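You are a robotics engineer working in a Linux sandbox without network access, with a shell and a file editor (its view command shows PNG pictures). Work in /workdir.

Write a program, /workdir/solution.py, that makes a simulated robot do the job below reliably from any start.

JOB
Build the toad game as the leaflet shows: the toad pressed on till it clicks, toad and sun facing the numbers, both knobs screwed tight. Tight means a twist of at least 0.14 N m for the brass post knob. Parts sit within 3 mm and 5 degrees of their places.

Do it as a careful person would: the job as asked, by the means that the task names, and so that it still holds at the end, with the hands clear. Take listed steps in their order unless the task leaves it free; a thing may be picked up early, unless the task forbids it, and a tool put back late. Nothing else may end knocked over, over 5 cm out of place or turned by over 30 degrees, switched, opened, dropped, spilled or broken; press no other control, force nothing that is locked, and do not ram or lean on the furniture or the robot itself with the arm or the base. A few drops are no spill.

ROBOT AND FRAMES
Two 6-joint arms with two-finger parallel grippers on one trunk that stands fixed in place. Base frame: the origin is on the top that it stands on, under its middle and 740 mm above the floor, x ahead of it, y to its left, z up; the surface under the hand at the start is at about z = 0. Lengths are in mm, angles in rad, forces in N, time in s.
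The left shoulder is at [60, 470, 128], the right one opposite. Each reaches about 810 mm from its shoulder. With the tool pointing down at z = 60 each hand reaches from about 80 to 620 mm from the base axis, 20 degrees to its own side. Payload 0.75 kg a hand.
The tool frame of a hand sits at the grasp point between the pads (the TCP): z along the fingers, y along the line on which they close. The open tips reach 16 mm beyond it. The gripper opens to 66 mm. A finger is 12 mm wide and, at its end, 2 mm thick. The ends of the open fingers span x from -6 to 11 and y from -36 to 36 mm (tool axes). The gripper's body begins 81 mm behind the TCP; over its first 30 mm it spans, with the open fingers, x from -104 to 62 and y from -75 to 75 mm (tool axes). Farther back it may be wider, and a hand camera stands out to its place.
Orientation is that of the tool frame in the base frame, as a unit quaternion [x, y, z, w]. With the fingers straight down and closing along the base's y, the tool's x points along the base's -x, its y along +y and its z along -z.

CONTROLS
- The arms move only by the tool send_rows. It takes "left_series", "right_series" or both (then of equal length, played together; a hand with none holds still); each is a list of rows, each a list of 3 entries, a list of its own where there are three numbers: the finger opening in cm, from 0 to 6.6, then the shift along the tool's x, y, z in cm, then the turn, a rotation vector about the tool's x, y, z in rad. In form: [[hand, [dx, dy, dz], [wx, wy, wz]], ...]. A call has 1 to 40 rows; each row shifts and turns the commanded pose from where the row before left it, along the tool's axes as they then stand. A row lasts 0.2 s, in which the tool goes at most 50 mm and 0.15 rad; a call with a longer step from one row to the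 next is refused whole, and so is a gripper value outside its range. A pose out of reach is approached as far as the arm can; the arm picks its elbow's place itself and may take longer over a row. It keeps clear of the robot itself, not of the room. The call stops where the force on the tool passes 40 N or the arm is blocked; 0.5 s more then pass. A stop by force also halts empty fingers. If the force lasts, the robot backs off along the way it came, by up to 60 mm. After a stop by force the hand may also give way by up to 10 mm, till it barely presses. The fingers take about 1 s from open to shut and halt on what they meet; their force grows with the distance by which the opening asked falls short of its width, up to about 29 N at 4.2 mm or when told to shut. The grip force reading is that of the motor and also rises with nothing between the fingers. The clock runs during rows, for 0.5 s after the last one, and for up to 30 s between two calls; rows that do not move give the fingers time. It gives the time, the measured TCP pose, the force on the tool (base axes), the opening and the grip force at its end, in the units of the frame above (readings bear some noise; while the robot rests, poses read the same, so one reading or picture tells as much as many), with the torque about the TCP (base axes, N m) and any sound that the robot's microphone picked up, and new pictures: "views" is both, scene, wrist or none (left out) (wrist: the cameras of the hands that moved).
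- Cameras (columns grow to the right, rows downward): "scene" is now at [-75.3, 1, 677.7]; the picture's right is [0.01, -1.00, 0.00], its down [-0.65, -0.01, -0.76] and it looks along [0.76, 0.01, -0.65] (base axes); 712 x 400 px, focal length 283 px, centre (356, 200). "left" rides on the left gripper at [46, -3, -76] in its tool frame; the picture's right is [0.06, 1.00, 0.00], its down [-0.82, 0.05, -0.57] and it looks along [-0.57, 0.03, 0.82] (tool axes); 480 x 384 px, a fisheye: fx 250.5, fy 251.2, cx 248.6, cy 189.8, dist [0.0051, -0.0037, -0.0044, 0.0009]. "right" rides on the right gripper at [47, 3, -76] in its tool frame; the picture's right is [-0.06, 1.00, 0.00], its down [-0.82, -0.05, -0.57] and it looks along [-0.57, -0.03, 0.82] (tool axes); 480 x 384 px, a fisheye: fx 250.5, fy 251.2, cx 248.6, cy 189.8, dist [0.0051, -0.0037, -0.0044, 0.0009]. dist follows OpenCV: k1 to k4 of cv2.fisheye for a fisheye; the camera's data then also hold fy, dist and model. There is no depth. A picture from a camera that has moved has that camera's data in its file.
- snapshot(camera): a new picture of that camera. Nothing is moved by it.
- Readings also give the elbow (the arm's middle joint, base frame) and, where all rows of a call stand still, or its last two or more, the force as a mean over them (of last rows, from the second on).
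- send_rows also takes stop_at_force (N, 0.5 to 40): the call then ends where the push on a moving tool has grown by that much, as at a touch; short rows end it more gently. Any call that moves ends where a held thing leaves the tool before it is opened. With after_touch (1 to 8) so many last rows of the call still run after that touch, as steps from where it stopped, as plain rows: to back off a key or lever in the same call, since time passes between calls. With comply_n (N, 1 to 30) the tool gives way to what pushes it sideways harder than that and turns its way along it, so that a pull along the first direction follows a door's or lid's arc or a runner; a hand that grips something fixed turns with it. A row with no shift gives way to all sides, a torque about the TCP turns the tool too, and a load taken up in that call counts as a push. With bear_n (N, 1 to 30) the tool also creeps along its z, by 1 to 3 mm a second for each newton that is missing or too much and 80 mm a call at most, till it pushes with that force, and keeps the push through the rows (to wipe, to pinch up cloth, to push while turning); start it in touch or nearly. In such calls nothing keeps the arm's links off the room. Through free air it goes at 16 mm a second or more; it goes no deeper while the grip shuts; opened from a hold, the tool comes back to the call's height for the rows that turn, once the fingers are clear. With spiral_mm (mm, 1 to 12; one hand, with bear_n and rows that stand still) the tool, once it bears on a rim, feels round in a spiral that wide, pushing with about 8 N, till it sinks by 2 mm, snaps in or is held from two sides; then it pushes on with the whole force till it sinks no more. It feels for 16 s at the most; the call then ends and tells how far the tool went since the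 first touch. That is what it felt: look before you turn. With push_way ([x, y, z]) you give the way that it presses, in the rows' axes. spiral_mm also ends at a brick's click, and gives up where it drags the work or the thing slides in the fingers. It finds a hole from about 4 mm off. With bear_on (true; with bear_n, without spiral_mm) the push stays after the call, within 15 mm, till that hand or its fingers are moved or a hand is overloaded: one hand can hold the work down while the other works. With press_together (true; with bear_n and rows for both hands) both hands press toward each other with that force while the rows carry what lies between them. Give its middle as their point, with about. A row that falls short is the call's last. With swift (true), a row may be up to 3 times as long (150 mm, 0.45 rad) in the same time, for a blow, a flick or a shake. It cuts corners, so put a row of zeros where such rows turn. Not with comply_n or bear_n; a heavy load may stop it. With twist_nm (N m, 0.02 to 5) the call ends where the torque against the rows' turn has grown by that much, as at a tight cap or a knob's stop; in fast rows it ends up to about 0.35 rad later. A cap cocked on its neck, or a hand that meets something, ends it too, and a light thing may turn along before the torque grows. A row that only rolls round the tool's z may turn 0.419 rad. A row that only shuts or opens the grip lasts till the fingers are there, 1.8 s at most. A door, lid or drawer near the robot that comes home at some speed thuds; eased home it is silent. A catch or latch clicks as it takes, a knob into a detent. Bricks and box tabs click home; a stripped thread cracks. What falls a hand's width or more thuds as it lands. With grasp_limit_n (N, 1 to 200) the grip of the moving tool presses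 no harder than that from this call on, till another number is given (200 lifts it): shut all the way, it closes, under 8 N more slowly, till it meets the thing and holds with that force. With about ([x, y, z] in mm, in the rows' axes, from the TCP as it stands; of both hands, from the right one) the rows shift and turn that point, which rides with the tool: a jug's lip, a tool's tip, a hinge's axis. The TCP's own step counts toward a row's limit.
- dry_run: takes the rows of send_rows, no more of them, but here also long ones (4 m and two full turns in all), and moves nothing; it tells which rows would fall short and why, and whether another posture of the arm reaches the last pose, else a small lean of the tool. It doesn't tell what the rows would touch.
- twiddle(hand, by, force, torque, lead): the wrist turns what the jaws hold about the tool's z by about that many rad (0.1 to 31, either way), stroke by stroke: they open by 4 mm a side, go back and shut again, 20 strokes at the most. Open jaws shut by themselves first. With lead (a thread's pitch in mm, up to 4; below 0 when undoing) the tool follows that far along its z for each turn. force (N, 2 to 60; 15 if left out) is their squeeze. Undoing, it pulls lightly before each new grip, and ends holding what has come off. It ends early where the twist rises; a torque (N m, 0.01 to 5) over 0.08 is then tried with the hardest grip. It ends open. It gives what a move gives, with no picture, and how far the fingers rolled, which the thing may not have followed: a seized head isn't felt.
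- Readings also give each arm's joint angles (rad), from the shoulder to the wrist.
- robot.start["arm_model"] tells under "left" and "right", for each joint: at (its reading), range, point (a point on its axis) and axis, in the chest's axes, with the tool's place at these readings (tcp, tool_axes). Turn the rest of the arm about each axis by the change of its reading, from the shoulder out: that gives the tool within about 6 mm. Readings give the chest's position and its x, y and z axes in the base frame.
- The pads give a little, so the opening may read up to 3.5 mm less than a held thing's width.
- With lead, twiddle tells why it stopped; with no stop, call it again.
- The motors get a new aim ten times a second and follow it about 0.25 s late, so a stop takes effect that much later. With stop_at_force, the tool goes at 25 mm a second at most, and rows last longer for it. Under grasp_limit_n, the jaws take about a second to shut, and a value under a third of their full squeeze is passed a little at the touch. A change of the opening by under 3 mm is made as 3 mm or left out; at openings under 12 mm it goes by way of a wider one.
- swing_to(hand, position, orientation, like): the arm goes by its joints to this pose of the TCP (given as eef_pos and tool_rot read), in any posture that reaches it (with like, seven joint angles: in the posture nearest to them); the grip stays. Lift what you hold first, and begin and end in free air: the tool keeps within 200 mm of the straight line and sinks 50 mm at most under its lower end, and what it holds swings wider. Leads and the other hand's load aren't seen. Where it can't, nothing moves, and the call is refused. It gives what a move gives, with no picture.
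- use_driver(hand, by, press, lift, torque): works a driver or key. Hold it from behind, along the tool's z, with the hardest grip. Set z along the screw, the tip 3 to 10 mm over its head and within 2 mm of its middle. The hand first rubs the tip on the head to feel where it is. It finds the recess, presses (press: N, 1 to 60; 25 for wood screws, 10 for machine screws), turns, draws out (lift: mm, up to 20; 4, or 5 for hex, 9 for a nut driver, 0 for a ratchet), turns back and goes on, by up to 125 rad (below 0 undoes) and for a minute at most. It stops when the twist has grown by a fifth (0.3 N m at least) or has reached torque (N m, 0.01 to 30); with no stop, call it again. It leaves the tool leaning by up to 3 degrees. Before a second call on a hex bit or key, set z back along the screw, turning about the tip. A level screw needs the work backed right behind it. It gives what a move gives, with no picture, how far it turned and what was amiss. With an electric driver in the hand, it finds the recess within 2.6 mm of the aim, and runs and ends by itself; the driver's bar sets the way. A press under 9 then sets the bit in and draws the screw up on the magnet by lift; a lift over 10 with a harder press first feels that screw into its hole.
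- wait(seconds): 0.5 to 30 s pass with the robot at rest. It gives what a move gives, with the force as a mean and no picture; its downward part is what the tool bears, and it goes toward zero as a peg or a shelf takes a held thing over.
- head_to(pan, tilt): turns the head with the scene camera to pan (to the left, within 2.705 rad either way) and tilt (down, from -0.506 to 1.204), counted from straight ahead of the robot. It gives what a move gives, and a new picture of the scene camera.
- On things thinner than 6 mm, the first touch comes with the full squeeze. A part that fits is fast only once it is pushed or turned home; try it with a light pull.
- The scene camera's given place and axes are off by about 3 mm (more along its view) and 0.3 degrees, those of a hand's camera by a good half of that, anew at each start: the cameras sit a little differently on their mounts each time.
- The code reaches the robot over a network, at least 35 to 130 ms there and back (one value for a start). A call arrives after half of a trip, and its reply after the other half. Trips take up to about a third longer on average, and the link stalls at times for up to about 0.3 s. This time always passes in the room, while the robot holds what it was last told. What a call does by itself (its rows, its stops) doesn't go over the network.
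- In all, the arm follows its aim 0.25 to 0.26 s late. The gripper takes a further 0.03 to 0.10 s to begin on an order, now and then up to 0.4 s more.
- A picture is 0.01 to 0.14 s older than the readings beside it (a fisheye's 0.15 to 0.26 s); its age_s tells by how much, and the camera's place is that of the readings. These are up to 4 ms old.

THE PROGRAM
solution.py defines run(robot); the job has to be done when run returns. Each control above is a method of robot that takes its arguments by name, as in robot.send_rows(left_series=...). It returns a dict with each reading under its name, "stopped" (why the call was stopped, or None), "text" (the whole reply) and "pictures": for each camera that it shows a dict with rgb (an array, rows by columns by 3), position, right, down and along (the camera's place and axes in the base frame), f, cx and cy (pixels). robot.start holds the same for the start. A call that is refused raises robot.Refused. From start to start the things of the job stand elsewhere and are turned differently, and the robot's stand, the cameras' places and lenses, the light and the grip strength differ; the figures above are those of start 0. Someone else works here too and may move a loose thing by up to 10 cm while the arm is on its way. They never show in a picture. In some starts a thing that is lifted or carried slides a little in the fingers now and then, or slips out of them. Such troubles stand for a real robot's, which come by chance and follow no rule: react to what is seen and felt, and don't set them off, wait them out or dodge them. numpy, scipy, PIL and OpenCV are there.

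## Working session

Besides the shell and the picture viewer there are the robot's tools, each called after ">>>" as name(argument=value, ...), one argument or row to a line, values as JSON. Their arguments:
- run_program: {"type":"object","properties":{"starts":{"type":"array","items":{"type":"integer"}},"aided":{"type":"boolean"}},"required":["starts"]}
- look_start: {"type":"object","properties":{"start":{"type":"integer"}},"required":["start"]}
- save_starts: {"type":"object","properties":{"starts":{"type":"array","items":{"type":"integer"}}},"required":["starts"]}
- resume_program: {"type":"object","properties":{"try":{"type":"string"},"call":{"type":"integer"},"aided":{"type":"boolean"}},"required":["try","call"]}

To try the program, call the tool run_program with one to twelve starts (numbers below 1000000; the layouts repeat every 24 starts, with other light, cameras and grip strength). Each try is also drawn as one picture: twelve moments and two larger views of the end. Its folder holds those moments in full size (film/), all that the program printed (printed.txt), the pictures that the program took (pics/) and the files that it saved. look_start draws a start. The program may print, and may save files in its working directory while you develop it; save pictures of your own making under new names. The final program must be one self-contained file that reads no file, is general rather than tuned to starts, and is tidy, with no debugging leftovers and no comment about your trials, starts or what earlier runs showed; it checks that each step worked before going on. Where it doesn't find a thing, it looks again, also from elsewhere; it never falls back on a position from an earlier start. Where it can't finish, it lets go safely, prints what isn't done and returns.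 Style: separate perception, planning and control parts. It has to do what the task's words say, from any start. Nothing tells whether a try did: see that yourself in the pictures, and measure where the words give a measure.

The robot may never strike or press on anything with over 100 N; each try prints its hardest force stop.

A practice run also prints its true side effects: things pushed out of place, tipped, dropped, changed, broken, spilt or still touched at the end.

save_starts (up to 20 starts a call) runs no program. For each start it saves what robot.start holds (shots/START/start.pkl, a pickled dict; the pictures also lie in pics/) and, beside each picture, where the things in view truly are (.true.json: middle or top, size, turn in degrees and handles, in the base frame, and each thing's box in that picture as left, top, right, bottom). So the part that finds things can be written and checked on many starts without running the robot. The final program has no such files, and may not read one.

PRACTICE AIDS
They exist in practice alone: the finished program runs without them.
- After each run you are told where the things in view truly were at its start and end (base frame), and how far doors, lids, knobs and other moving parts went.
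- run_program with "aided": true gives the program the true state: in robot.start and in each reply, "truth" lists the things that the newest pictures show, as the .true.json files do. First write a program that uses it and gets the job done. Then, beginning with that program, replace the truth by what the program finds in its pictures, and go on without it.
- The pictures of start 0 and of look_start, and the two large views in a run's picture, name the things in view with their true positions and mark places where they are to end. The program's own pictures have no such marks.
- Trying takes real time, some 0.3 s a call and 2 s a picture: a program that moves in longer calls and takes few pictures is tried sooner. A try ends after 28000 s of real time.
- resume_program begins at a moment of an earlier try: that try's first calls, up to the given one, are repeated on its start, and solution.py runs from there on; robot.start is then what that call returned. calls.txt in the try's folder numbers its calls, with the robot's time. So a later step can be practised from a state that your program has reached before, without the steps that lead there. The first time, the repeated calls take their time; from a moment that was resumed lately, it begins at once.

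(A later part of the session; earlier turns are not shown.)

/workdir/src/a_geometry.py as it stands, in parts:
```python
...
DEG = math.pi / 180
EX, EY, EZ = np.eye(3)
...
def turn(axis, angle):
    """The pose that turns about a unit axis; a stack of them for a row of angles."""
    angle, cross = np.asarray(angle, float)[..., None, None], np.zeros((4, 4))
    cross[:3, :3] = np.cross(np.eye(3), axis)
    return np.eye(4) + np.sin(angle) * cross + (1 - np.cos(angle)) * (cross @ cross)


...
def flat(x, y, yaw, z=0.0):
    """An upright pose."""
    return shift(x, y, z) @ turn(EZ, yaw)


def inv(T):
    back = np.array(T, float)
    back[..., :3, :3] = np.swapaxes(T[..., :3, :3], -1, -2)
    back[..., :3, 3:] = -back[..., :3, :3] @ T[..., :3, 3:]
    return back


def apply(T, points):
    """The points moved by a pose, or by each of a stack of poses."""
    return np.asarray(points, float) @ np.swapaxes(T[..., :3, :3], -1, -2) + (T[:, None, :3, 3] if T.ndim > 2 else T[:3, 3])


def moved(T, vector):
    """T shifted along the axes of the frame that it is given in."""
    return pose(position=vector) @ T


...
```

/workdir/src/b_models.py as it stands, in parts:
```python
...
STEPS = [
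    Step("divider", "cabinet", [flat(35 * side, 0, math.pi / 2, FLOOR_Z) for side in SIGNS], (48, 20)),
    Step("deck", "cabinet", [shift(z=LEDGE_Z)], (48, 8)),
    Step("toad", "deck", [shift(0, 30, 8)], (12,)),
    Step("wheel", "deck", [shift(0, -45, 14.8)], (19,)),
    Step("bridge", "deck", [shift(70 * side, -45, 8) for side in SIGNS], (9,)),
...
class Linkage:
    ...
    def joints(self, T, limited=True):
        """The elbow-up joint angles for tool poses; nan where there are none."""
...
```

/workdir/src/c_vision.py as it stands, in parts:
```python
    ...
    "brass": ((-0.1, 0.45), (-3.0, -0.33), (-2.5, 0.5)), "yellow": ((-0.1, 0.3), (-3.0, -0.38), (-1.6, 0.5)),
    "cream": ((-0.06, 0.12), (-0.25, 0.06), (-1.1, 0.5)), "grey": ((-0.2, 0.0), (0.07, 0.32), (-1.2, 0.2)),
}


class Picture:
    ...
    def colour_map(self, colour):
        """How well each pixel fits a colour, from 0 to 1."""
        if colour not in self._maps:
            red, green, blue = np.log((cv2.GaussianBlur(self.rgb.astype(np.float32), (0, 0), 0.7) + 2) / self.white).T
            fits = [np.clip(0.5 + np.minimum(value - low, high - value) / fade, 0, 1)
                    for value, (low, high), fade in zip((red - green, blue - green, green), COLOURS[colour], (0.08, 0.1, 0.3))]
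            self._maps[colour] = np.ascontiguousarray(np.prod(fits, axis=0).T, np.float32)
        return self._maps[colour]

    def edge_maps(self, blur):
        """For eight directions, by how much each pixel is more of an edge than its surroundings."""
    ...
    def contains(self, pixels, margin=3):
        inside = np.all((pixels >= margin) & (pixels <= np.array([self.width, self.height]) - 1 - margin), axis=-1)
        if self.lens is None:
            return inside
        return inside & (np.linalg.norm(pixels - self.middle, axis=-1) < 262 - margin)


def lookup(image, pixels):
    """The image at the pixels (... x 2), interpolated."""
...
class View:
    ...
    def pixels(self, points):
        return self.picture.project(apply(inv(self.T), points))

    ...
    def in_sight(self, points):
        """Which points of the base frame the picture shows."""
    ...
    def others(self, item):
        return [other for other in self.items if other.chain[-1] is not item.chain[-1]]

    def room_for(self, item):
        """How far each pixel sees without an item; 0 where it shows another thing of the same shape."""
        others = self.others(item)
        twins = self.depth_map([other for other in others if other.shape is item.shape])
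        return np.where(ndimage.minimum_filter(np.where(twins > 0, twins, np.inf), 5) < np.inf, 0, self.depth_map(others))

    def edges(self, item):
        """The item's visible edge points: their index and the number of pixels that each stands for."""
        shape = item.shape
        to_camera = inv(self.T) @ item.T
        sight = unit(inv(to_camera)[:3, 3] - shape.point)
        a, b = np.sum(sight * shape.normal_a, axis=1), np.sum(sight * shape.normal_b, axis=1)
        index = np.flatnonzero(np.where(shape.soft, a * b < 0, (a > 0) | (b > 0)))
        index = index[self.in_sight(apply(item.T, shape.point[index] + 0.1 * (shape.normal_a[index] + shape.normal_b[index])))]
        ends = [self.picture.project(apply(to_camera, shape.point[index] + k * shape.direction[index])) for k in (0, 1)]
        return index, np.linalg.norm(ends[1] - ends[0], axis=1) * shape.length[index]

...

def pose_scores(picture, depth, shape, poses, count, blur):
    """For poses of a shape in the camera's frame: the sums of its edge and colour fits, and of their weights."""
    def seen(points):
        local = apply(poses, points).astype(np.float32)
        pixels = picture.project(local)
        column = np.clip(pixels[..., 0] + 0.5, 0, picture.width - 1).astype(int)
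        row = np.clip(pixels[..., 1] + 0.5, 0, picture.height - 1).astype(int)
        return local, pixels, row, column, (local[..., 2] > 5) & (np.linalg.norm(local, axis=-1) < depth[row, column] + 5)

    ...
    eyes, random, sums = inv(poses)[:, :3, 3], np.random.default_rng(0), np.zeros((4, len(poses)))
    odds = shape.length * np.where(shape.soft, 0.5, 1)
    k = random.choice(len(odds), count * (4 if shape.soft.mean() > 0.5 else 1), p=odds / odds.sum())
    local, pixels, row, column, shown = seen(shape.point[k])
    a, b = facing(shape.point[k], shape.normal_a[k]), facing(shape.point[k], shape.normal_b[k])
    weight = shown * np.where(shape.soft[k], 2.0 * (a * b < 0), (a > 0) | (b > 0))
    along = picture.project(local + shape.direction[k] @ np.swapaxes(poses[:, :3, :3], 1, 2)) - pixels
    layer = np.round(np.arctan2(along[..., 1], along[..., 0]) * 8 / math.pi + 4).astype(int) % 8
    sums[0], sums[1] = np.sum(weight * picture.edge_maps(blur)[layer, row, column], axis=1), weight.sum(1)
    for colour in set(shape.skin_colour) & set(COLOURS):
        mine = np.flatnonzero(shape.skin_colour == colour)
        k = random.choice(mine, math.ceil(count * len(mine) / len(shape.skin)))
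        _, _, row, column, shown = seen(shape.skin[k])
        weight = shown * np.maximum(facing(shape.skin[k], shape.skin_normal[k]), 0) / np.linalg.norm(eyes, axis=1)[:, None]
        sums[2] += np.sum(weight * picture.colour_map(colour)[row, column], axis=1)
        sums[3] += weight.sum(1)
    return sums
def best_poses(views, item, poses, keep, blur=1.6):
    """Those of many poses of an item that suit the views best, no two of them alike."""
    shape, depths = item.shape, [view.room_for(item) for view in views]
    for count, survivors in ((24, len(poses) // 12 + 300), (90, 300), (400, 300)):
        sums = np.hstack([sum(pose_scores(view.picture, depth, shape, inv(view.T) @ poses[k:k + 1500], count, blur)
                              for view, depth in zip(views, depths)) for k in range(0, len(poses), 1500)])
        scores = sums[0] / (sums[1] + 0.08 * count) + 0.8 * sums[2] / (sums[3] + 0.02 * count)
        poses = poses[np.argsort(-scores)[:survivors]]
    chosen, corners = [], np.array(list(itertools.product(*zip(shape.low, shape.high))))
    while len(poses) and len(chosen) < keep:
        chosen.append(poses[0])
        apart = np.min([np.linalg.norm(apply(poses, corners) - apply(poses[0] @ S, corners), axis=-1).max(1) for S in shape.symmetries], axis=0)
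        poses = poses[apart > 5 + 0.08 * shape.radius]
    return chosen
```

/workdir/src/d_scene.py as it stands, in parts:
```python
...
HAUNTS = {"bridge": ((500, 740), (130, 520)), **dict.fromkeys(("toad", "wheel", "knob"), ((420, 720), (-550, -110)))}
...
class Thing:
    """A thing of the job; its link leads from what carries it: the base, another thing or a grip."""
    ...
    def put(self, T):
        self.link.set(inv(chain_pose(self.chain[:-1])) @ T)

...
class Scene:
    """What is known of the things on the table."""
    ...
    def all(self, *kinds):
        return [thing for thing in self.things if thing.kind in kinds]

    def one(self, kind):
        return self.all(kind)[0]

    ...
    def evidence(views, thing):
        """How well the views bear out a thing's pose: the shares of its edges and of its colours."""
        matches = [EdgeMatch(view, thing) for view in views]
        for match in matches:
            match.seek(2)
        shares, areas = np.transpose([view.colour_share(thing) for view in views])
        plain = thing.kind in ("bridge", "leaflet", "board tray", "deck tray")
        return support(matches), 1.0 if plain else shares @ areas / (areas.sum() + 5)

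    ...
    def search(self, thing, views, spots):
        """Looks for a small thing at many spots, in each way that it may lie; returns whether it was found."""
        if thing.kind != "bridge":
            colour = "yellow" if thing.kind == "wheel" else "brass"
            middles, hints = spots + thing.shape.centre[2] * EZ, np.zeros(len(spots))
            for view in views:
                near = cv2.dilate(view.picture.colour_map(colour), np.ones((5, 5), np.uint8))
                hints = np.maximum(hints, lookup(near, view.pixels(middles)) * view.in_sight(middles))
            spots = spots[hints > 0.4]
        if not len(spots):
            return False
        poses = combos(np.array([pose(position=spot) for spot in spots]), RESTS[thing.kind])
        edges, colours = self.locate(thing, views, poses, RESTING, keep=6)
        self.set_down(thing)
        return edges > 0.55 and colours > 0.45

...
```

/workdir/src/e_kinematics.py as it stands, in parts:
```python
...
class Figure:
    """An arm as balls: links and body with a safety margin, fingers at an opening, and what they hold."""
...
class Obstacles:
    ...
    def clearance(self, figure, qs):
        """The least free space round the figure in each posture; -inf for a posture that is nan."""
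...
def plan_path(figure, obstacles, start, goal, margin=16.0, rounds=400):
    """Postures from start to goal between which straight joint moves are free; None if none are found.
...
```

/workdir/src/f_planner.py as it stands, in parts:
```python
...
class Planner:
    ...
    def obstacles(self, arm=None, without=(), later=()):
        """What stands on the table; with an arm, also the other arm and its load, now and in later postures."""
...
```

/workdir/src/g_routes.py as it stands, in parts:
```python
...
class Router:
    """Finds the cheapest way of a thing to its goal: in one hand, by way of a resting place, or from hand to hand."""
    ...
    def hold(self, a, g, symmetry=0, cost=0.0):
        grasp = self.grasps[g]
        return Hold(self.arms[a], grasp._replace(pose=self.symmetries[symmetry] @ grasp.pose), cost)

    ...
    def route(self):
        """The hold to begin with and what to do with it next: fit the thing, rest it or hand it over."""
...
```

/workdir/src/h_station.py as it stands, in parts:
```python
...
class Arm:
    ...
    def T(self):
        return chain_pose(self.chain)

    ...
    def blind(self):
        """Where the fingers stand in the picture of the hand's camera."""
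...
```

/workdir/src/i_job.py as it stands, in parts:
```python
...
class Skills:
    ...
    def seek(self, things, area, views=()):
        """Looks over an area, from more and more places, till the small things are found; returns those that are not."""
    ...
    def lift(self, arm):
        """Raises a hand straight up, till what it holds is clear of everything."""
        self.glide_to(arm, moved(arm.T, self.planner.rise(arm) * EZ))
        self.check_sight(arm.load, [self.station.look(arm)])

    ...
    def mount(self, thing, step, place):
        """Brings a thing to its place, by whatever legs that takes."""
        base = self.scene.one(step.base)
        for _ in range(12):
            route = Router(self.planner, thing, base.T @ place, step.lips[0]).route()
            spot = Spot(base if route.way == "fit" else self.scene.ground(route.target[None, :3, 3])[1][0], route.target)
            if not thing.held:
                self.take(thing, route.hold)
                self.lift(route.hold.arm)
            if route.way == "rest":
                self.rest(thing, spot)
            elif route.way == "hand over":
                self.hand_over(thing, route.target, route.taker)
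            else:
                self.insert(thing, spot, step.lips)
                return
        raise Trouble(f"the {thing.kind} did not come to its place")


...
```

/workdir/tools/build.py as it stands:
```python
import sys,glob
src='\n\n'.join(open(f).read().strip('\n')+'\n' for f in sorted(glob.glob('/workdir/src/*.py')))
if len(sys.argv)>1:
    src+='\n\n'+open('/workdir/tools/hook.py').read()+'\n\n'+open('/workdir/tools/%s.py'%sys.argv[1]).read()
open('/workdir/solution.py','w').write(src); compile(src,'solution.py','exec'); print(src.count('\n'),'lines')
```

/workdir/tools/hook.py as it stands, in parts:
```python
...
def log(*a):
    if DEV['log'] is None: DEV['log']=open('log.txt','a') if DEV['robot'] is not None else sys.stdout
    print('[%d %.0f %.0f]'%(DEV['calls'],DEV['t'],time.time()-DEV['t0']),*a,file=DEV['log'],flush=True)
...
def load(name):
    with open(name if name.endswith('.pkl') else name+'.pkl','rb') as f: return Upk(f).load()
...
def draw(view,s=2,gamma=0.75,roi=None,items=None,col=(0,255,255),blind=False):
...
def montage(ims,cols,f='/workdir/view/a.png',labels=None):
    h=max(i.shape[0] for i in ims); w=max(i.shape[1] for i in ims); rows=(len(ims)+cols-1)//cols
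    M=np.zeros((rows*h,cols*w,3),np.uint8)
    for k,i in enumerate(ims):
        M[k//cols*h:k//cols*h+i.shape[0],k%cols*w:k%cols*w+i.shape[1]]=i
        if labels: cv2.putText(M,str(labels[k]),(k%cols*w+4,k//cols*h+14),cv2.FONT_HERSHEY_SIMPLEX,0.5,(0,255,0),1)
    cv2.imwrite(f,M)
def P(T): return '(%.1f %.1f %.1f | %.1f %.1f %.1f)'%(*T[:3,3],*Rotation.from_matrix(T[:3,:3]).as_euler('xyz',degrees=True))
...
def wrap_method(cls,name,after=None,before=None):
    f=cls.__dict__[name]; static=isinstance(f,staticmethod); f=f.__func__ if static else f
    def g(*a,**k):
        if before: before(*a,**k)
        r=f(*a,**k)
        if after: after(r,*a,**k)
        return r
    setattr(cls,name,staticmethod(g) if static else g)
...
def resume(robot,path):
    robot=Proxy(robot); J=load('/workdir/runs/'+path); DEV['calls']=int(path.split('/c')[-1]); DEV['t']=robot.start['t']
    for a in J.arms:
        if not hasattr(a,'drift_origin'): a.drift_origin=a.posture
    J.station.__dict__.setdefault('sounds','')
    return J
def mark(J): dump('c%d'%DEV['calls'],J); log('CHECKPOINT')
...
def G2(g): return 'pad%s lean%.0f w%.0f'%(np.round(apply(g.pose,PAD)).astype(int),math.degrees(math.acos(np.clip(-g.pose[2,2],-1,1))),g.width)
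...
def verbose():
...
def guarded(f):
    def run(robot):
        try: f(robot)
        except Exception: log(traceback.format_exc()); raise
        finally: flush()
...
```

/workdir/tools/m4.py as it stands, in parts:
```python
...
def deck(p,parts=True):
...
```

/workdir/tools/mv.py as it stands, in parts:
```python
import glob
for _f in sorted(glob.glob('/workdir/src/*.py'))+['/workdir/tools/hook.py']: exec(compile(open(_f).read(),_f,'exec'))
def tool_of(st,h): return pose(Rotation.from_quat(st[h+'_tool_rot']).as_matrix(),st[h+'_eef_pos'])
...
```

```bash
cd /workdir; cat > tools/t21.py <<'E'
exec(open('/workdir/tools/mv.py').read())
V=[load('/workdir/runs/024_start0/v%d'%n) for n in (385,389,393,396)]
B=[Thing('bridge',flat(585,232,83*DEG,5)),Thing('bridge',flat(626,351,-52*DEG,3)@turn(EY,6*DEG))]
for v in V: v.items=[i for i in v.items if getattr(i,'kind','')!='bridge']
montage([draw(v,2,items=B) [:500] for v in V],2)
E
python3 tools/t21.py
```

```text
(no output)
```

View /workdir/view/a.png

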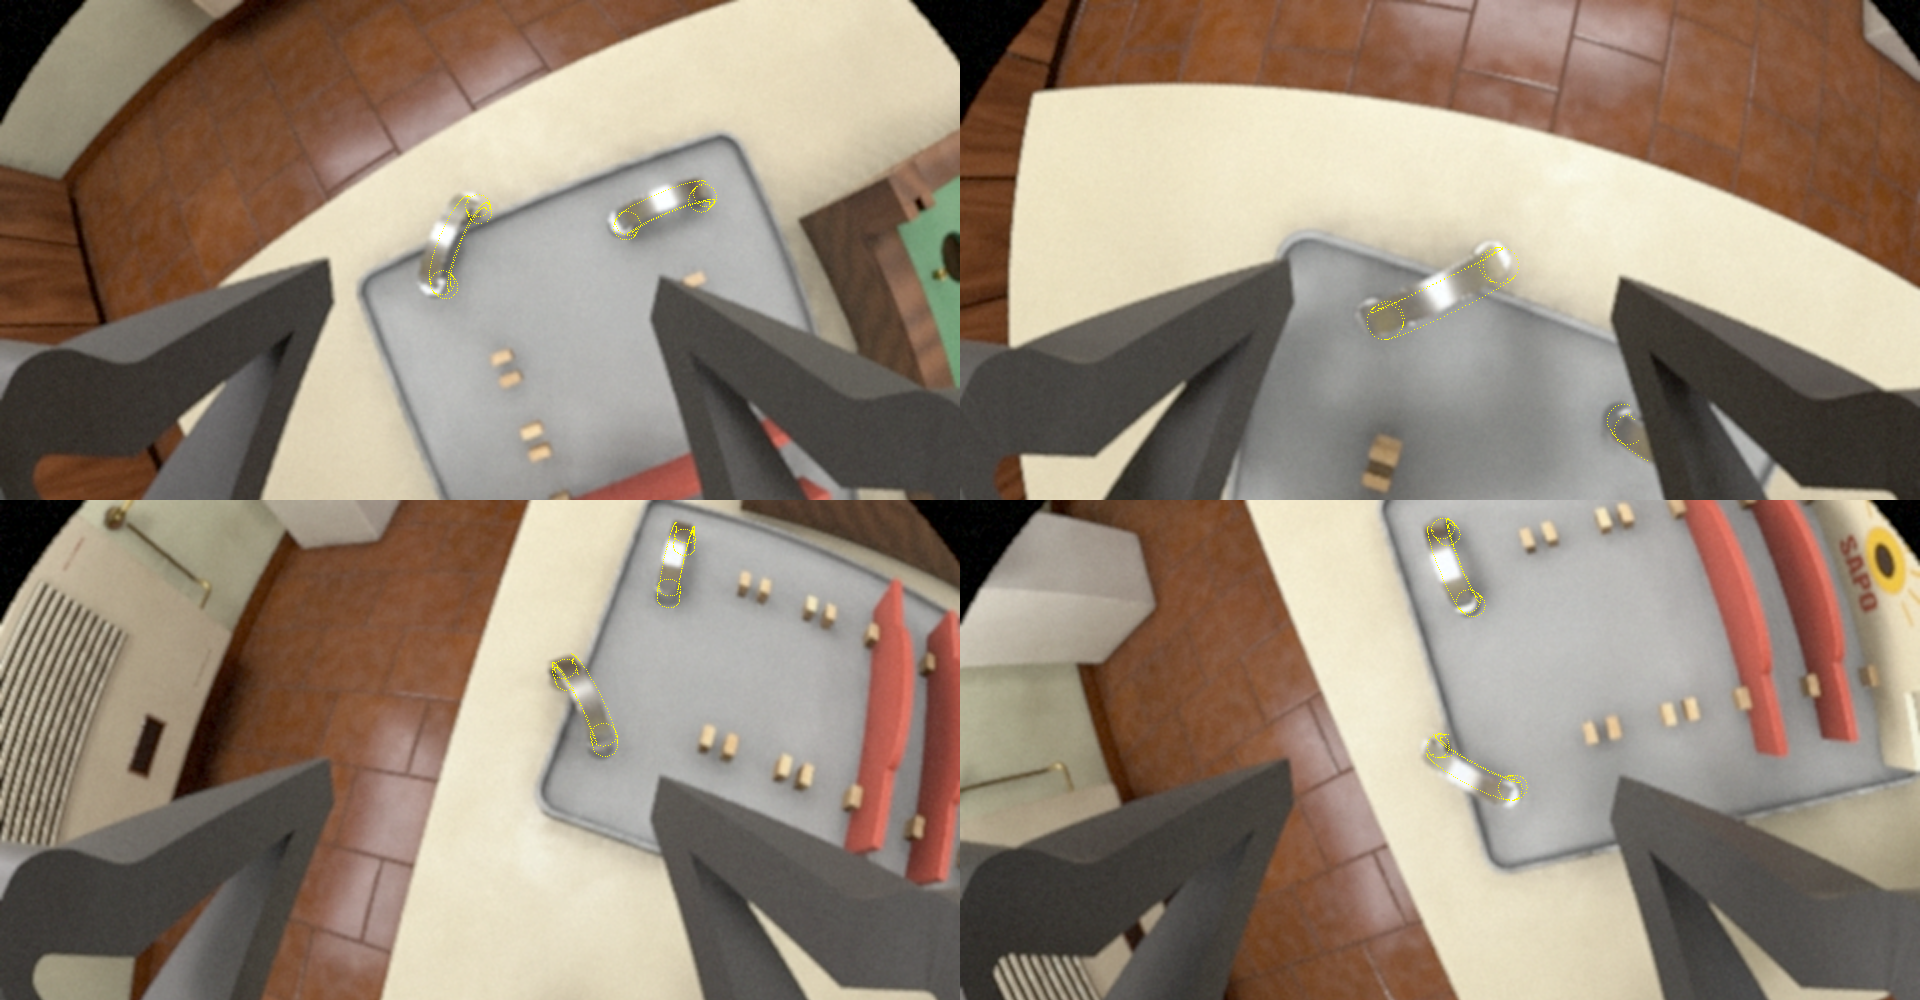

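```bash
cd /workdir; python3 - <<'E'
p='src/c_vision.py'; s=open(p).read()
s=s.replace('''"grey": ((-0.2, 0.0), (0.07, 0.32), (-1.2, 0.2)),
''','''"grey": ((-0.2, 0.0), (0.07, 0.32), (-1.2, 0.2)),
    "chrome": ((-0.25, 0.13), (-0.17, 0.4), (-2.2, 1.5)),
''')
s=s.replace('''            self._maps[colour] = np.ascontiguousarray(np.prod(fits, axis=0).T, np.float32)
        return self._maps[colour]
''','''            fits += [self.standing_out().T] if colour == "chrome" else []
            self._maps[colour] = np.ascontiguousarray(np.prod(fits, axis=0).T, np.float32)
        return self._maps[colour]

    def standing_out(self):
        """How far each pixel differs from the ground round it, from 0 to 1."""
        tone = np.minimum(250 * self.tone, 255).astype(np.uint8)
        differences = [250 * self.tone - 0.5 - cv2.medianBlur(tone, size) for size in (31, 71)]
        contrast = np.max([np.abs(d).mean(2) + 2 * np.abs(d[..., 0] - d[..., 2]) for d in differences], axis=0)
        return cv2.GaussianBlur(np.clip((contrast - 6) / 8, 0, 1), (0, 0), 0.8)
''')
open(p,'w').write(s)
p='src/d_scene.py'; s=open(p).read()
a=s.index('        if thing.kind != "bridge":'); b=s.index("        if not len(spots):")
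s=s[:a]+'''        colour = {"wheel": "yellow", "bridge": "chrome"}.get(thing.kind, "brass")
        middles, hints = spots + thing.shape.centre[2] * EZ, np.zeros(len(spots))
        for view in views:
            near = cv2.dilate(view.picture.colour_map(colour), np.ones((25, 25) if thing.kind == "bridge" else (5, 5), np.uint8))
            hints = np.maximum(hints, lookup(near, view.pixels(middles)) * view.in_sight(middles))
        spots = spots[hints > 0.4]
'''+s[b:]
s=s.replace('plain = thing.kind in ("bridge", "leaflet"','plain = thing.kind in ("leaflet"')
open(p,'w').write(s)
E
cat > tools/t21.py <<'E'
exec(open('/workdir/tools/mv.py').read())
V=[load('/workdir/runs/024_start0/v%d'%n) for n in (385,389,393,396)]
wrap_method(Scene,'locate',lambda r,s,th,*a,**k:log('locate',th.kind,np.round(r,2),P(th.T)))
for v in V:
    v.items=[i for i in v.items if getattr(i,'kind','')!='bridge']
    sc=Scene(); sc.things=[i for i in v.items if isinstance(i,Thing)]
    for k in range(3):
        t=Thing('bridge'); sc.search(t,[v],sc.spots(*HAUNTS['bridge'],5)); sc.things.append(t)
montage([np.hstack([draw(v,1),(255*v.picture.colour_map('chrome'))[...,None].repeat(3,2).astype(np.uint8)])[:260] for v in V],1)
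E
python3 tools/t21.py
```

```text
[0 0 2] locate bridge [0.79 0.98] (630.0 355.3 5.4 | -3.1 -1.1 126.9)
[0 0 3] locate bridge [0.52 0.98] (613.7 425.4 -0.7 | 6.5 0.0 -8.7)
[0 0 5] locate bridge [0.49 0.95] (582.1 190.9 9.8 | 94.3 -2.2 108.2)
[0 0 6] locate bridge [0.79 0.98] (628.4 354.0 0.5 | 2.2 -1.6 -52.2)
[0 0 7] locate bridge [0.31 0.98] (499.4 198.1 7.1 | 1.3 -2.6 173.7)
[0 0 8] locate bridge [0.5  0.78] (618.4 292.0 5.0 | 5.1 -0.3 83.8)
[0 0 10] locate bridge [0.78 0.97] (585.9 233.0 6.7 | 0.6 0.0 -96.6)
[0 0 11] locate bridge [0.82 0.98] (627.8 352.9 4.5 | -0.3 -2.1 128.0)
[0 0 13] locate bridge [0.45 0.93] (604.6 393.8 10.7 | 96.4 1.7 92.7)
[0 0 14] locate bridge [0.85 0.97] (587.1 231.2 6.6 | -1.4 1.3 82.6)
[0 0 15] locate bridge [0.8  0.98] (630.0 352.3 5.4 | -2.8 -0.2 126.2)
[0 0 17] locate bridge [0.52 0.95] (628.6 344.1 5.2 | 1.2 -0.8 -78.3)
```

View /workdir/view/a.png

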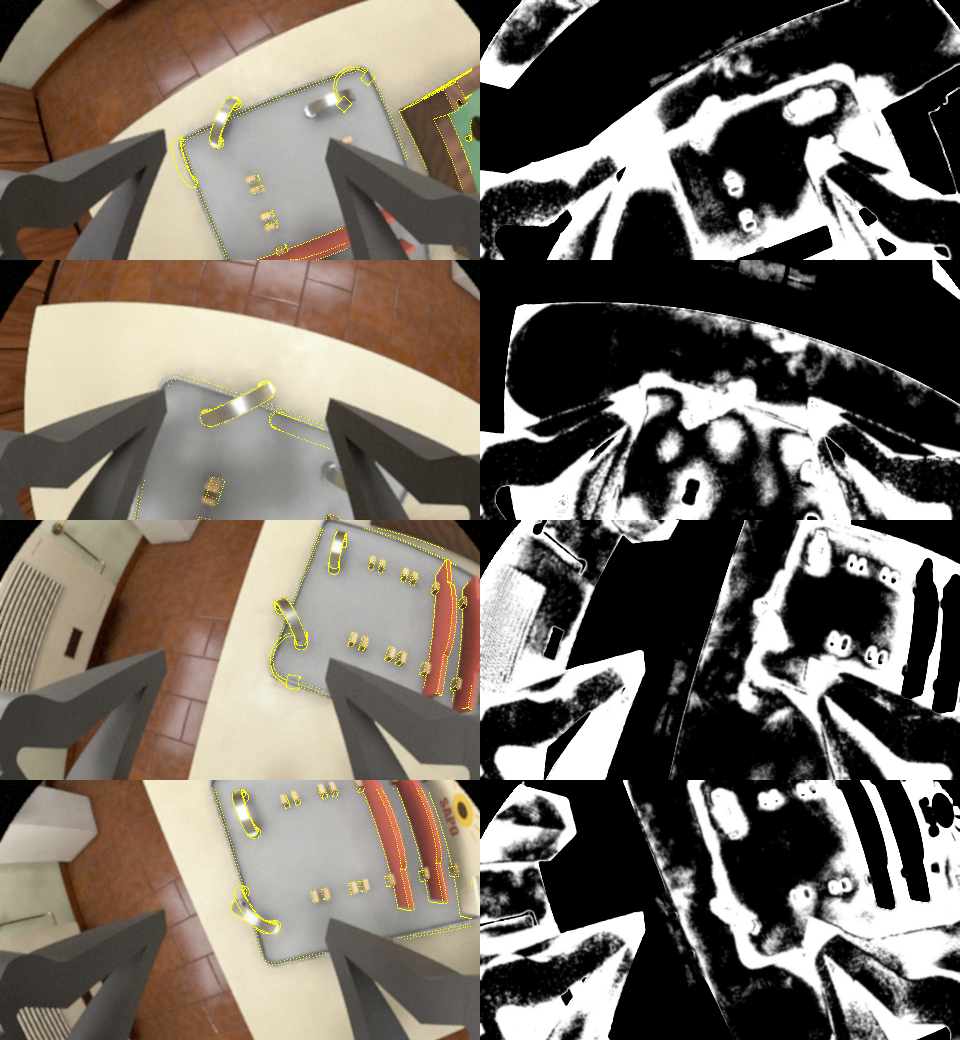

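```bash
cd /workdir; python3 - <<'E'
p='src/c_vision.py'; s=open(p).read()
s=s.replace("np.clip((contrast - 6) / 8, 0, 1)","np.clip((contrast - 8) / 14, 0, 1)")
s=s.replace('''    def edges(self, item):''','''    def unexplained(self, item):
        """1 for each pixel, but 0 near the edges of things other than an item."""
        mask = np.ones(self.blind.shape, np.uint8)
        for other in self.others(item):
            index, shape = self.edges(other)[0], other.shape
            points = shape.point[index] + np.linspace(-0.4, 0.4, 5)[:, None, None] * shape.direction[index] * shape.length[index, None]
            pixels = self.pixels(apply(other.T, points.reshape(-1, 3)))
            column, row = np.round(pixels[self.picture.contains(pixels)]).astype(int).T
            mask[row, column] = 0
        return cv2.erode(mask, np.ones((3, 3), np.uint8))

    def edges(self, item):''')
s=s.replace("def pose_scores(picture, depth, shape, poses, count, blur):","def pose_scores(picture, depth, fresh, shape, poses, count, blur):")
s=s.replace("np.sum(weight * picture.edge_maps(blur)[layer, row, column], axis=1)","np.sum(weight * fresh[row, column] * picture.edge_maps(blur)[layer, row, column], axis=1)")
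s=s.replace('''    shape, depths = item.shape, [view.room_for(item) for view in views]
''','''    shape = item.shape
    masks = [(view.room_for(item), view.unexplained(item) if shape.radius < 50 else view.blind == 0) for view in views]
''')
s=s.replace('''pose_scores(view.picture, depth, shape, inv(view.T) @ poses[k:k + 1500], count, blur)
                              for view, depth in zip(views, depths))''','''pose_scores(view.picture, *mask, shape, inv(view.T) @ poses[k:k + 1500], count, blur)
                              for view, mask in zip(views, masks))''')
s=s.replace("scores = sums[0] / (sums[1] + 0.08 * count) + 0.8 * sums[2] / (sums[3] + 0.02 * count)","scores = sums[0] / (sums[1] + 0.15 * count) + 0.8 * sums[2] / (sums[3] + 0.04 * count)")
open(p,'w').write(s)
p='src/d_scene.py'; s=open(p).read()
s=s.replace("RESTING, keep=6)","RESTING, keep=10)").replace("return edges > 0.55 and colours > 0.45","return edges > 0.62 and colours > 0.45")
open(p,'w').write(s)
E
python3 tools/t21.py
```

```text
[0 0 2] locate bridge [0.82 0.93] (588.0 234.9 5.5 | 1.2 0.1 -96.3)
[0 0 3] locate bridge [0.79 0.96] (630.0 355.3 5.4 | -3.1 -1.1 126.9)
[0 0 5] locate bridge [0.52 0.96] (613.7 425.4 -0.7 | 6.5 0.0 -8.7)
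[0 0 6] locate bridge [0.79 0.95] (628.4 354.0 0.5 | 2.2 -1.6 -52.2)
[0 0 7] locate bridge [0.31 0.96] (499.4 198.1 7.1 | 1.3 -2.6 173.7)
[0 0 8] locate bridge [0.27 0.89] (498.5 406.3 6.6 | 1.2 3.1 -98.0)
[0 0 10] locate bridge [0.83 0.96] (627.3 354.4 7.1 | -0.7 -3.1 127.8)
[0 0 11] locate bridge [0.78 0.95] (585.9 233.0 6.7 | 0.6 0.0 -96.6)
[0 0 13] locate bridge [0.6  0.89] (490.2 152.5 9.7 | 92.0 -1.9 150.4)
[0 0 14] locate bridge [0.85 0.95] (587.1 231.2 6.6 | -1.4 1.3 82.6)
[0 0 16] locate bridge [0.81 0.95] (630.1 352.1 5.7 | 2.8 -0.6 -54.3)
[0 0 17] locate bridge [0.51 0.91] (628.6 344.3 4.9 | 1.3 -0.6 -78.1)
```

```bash
cd /workdir; cat > tools/x_fit.py <<'E'
verbose()
wrap_method(Scene,'search',lambda r,s,th,*a,**k:log('search',th.kind,r,P(th.T)))
@guarded
def run(robot):
    J=resume(robot,'024_start0/c447'); sc=J.scene; st=J.station
    B=[t for t in sc.all('bridge') if t.carrier.kind!='deck']; log(J.seek(B,HAUNTS['bridge']))
    J.mount(B[0],STEPS[4],STEPS[4].places[0])
    mark(J); J.mount(sc.one('sun board'),STEPS[5],STEPS[5].places[0]); mark(J)
    for t,pl in zip(sc.all('side board'),STEPS[6].places[::-1]): J.mount(t,STEPS[6],pl); mark(J)
E
python3 tools/build.py x_fit
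```

```text
2321 lines
```

>>> resume_program(
  try="024_start0",
  call=447,
)

```text
start 0: the program crashed; ended at 695 s after 21 calls; force stops 0; side effects: sapo bridge is still touched; picture: runs/025_start0/film.png
truly, at the start (base frame, mm): toad game cabinet middle [525.0, 2.0, 59.0], turned 90.0 degrees; cream sun board middle [357.0, 319.0, 58.0], turned 83.0 degrees; red side board middle [402.0, 314.0, 32.0], turned 83.0 degrees; red side board middle [448.0, 309.0, 32.0], turned 83.0 degrees; pale divider middle [494.0, 303.0, 28.0], turned 83.0 degrees; pale divider middle [539.0, 298.0, 28.0], turned 83.0 degrees; green deck middle [433.0, -282.0, 40.0], turned 89.0 degrees; yellow paddle wheel middle [578.0, -283.0, 16.0], turned 89.0 degrees; chrome bridge middle [585.0, 232.0, 23.0], turned 83.0 degrees; chrome bridge middle [627.0, 351.0, 22.0], turned -53.0 degrees; brass toad middle [582.0, -202.0, 34.0], turned 89.0 degrees; brass post knob middle [498.0, -455.0, 9.0], turned 142.0 degrees; brass post knob middle [621.0, -445.0, 9.0], turned -131.0 degrees; toad game leaflet middle [171.0, 116.0, 133.0], turned 94.0 degrees; grey parts tray middle [483.0, -283.0, 12.0], turned 89.0 degrees; grey parts tray middle [478.0, 305.0, 10.0], turned 83.0 degrees
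truly, at the end (base frame, mm): toad game cabinet middle [432.0, 13.0, 59.0], turned 91.0 degrees; cream sun board middle [356.0, 319.0, 58.0], turned 83.0 degrees; red side board middle [402.0, 314.0, 32.0], turned 83.0 degrees; red side board middle [447.0, 309.0, 32.0], turned 83.0 degrees; pale divider middle [432.0, -22.0, 33.0], turned 1.0 degrees; green deck middle [433.0, 14.0, 75.0], turned 91.0 degrees; yellow paddle wheel middle [479.0, 14.0, 84.0], turned 91.0 degrees; chrome bridge middle [479.0, -56.0, 84.0], turned 91.0 degrees; chrome bridge middle [628.0, 351.0, 47.0], turned -52.0 degrees; brass toad middle [407.0, 14.0, 95.0], turned 91.0 degrees; brass post knob middle [498.0, -455.0, 9.0], turned 142.0 degrees; brass post knob middle [621.0, -445.0, 9.0], turned -131.0 degrees; grey parts tray middle [477.0, 305.0, 10.0], turned 83.0 degrees; grey parts tray middle [491.0, -279.0, 12.0], turned 90.0 degrees
Traceback (most recent call last):
  File "solution.py", line 2307, in run
    try: f(robot)
         ~^^^^^^^
  File "solution.py", line 2319, in run
    J.mount(B[0],STEPS[4],STEPS[4].places[0])
    ~~~~~~~^^^^^^^^^^^^^^^^^^^^^^^^^^^^^^^^^^
  File "solution.py", line 2182, in mount
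    self.insert(thing, spot, step.lips)
    ~~~~~~~~~~~^^^^^^^^^^^^^^^^^^^^^^^^
  File "solution.py", line 2261, in g
    r=f(*a,**k)
  File "solution.py", line 2160, in insert
    self.travel(arm, arm.posture_for(spot.tool(thing, lips[0] + 15)))
    ~~~~~~~~~~~^^^^^^^^^^^^^^^^^^^^^^^^^^^^^^^^^^^^^^^^^^^^^^^^^^^^^^
  File "solution.py", line 1914, in travel
    raise Trouble(f"the {arm.side} arm finds no free path")
<run_path>.Trouble: the left arm finds no free path
```

```bash
cd /workdir; cat runs/025_start0/log.txt | cut -c1-170
```

```text
[452 667 117] search bridge True (627.9 354.3 8.7 | 2.2 0.3 -52.3)
[452 667 117] []
[452 667 118] ROUTE bridge left fit 1.8 pad[ 0  0 33] lean20 w12 (476.7 83.4 66.5 | -0.2 0.5 90.2) None
[457 682 130] sight bridge True [0.82 0.95] (627.0 354.9 6.3 | 1.6 0.5 -53.5)
[460 685 133] sight bridge True [0.82 0.95] (627.5 354.4 5.3 | 2.0 1.0 -53.3)
[464 689 136] fingers 0 [11.0]
[467 691 139] sight bridge True [0.78 0.94] (628.2 354.7 29.5 | 2.6 1.7 -52.8)
[468 695 143] Traceback (most recent call last):
  File "solution.py", line 2307, in run
    try: f(robot)
         ~^^^^^^^
  File "solution.py", line 2319, in run
    J.mount(B[0],STEPS[4],STEPS[4].places[0])
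    ~~~~~~~^^^^^^^^^^^^^^^^^^^^^^^^^^^^^^^^^^
  File "solution.py", line 2182, in mount
    self.insert(thing, spot, step.lips)
    ~~~~~~~~~~~^^^^^^^^^^^^^^^^^^^^^^^^
  File "solution.py", line 2261, in g
    r=f(*a,**k)
  File "solution.py", line 2160, in insert
    self.travel(arm, arm.posture_for(spot.tool(thing, lips[0] + 15)))
    ~~~~~~~~~~~^^^^^^^^^^^^^^^^^^^^^^^^^^^^^^^^^^^^^^^^^^^^^^^^^^^^^^
  File "solution.py", line 1914, in travel
    raise Trouble(f"the {arm.side} arm finds no free path")
<run_path>.Trouble: the left arm finds no free path
```

```bash
cd /workdir; python3 - <<'E'
p='tools/hook.py'; s=open(p).read()
s=s.replace("        except Exception: log(traceback.format_exc()); raise","        except Exception: log(traceback.format_exc()[-600:]); mark(DEV['J'])")
s=s.replace("    J.station.__dict__.setdefault('sounds','')\n","    J.station.__dict__.setdefault('sounds',''); DEV['J']=J\n")
open(p,'w').write(s)
E
cat > tools/t22.py <<'E'
exec(open('/workdir/tools/mv.py').read())
J=load('/workdir/runs/024_start0/c447'); sc=J.scene
B=[t for t in sc.all('bridge') if t.carrier.kind!='deck'][0]; B.put(flat(628,354,-52.8*DEG,5)); deck=sc.one('deck')
r=Router(J.planner,B,deck.T@STEPS[4].places[0],9).route(); arm=r.hold.arm; print(G2(r.hold.grasp),P(r.hold.grasp.pose))
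fig=Figure(arm.linkage,11,B.shape,inv(r.hold.grasp.pose)); ob=J.planner.obstacles(without=[B])
a=arm.linkage.joints(moved(B.T@r.hold.grasp.pose,25*EZ)); b=arm.linkage.joints(moved(r.target@r.hold.grasp.pose,24*EZ))
print(a,b,ob.clearance(fig,np.array([a,b])))
t0=time.time(); print(plan_path(fig,ob,a,b),time.time()-t0)
for t in sc.things: print(t.kind,P(t.T))
E
python3 tools/t22.py
```

```text
pad[ 0  0 33] lean20 w12 (-5.6 0.0 39.5 | 180.0 -20.0 -0.0)
[0.11 0.67 1.12 0.28 1.11 2.23] [nan nan nan nan nan nan] [19.02  -inf]Traceback (most recent call last):
  File "/workdir/tools/t22.py", line 8, in <module>
    t0=time.time(); print(plan_path(fig,ob,a,b),time.time()-t0)
                          ~~~~~~~~~^^^^^^^^^^^^
  File "/workdir/src/e_kinematics.py", line 125, in plan_path
    if free(start, goal):
       ~~~~^^^^^^^^^^^^^
  File "/workdir/src/e_kinematics.py", line 117, in free
    line = joint_line(a, b)
  File "/workdir/src/e_kinematics.py", line 106, in joint_line
    return np.linspace(a, b, math.ceil(joint_distance(a, b) / spacing) + 2)
                             ~~~~~~~~~^^^^^^^^^^^^^^^^^^^^^^^^^^^^^^^^
ValueError: cannot convert float NaN to integer
```

```bash
cd /workdir; python3 - <<'E'
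p='src/i_job.py'; s=open(p).read()
s=s.replace('''                self.lift(route.hold.arm)
            if route.way == "rest":''','''                self.lift(route.hold.arm)
            elif route.way == "rest":''')
open(p,'w').write(s)
E
python3 tools/build.py x_fit
```

```text
2321 lines
```

>>> resume_program(
  try="024_start0",
  call=447,
)

```text
start 0: the program ran to its end; ended at 1029 s after 311 calls; force stops 0; side effects: none; picture: runs/026_start0/film.png
truly, at the start (base frame, mm): toad game cabinet middle [525.0, 2.0, 59.0], turned 90.0 degrees; cream sun board middle [357.0, 319.0, 58.0], turned 83.0 degrees; red side board middle [402.0, 314.0, 32.0], turned 83.0 degrees; red side board middle [448.0, 309.0, 32.0], turned 83.0 degrees; pale divider middle [494.0, 303.0, 28.0], turned 83.0 degrees; pale divider middle [539.0, 298.0, 28.0], turned 83.0 degrees; green deck middle [433.0, -282.0, 40.0], turned 89.0 degrees; yellow paddle wheel middle [578.0, -283.0, 16.0], turned 89.0 degrees; chrome bridge middle [585.0, 232.0, 23.0], turned 83.0 degrees; chrome bridge middle [627.0, 351.0, 22.0], turned -53.0 degrees; brass toad middle [582.0, -202.0, 34.0], turned 89.0 degrees; brass post knob middle [498.0, -455.0, 9.0], turned 142.0 degrees; brass post knob middle [621.0, -445.0, 9.0], turned -131.0 degrees; toad game leaflet middle [171.0, 116.0, 133.0], turned 94.0 degrees; grey parts tray middle [483.0, -283.0, 12.0], turned 89.0 degrees; grey parts tray middle [478.0, 305.0, 10.0], turned 83.0 degrees
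truly, at the end (base frame, mm): toad game cabinet middle [432.0, 13.0, 59.0], turned 91.0 degrees; cream sun board middle [334.0, 11.0, 119.0], turned 91.0 degrees; red side board middle [434.0, -109.0, 93.0], turned 1.0 degrees; red side board middle [431.0, 135.0, 93.0], turned -179.0 degrees; pale divider middle [431.0, 48.0, 33.0], turned -179.0 degrees; pale divider middle [432.0, -22.0, 33.0], turned 1.0 degrees; green deck middle [433.0, 14.0, 75.0], turned 91.0 degrees; yellow paddle wheel middle [479.0, 14.0, 84.0], turned 91.0 degrees; chrome bridge middle [479.0, -56.0, 84.0], turned 91.0 degrees; chrome bridge middle [477.0, 84.0, 84.0], turned -89.0 degrees; brass toad middle [407.0, 14.0, 95.0], turned 91.0 degrees; brass post knob middle [498.0, -455.0, 9.0], turned 142.0 degrees; brass post knob middle [621.0, -445.0, 9.0], turned -131.0 degrees; grey parts tray middle [477.0, 305.0, 10.0], turned 83.0 degrees; toad game leaflet middle [171.0, 116.0, 133.0], turned 94.0 degrees; grey parts tray middle [491.0, -279.0, 12.0], turned 90.0 degrees
```

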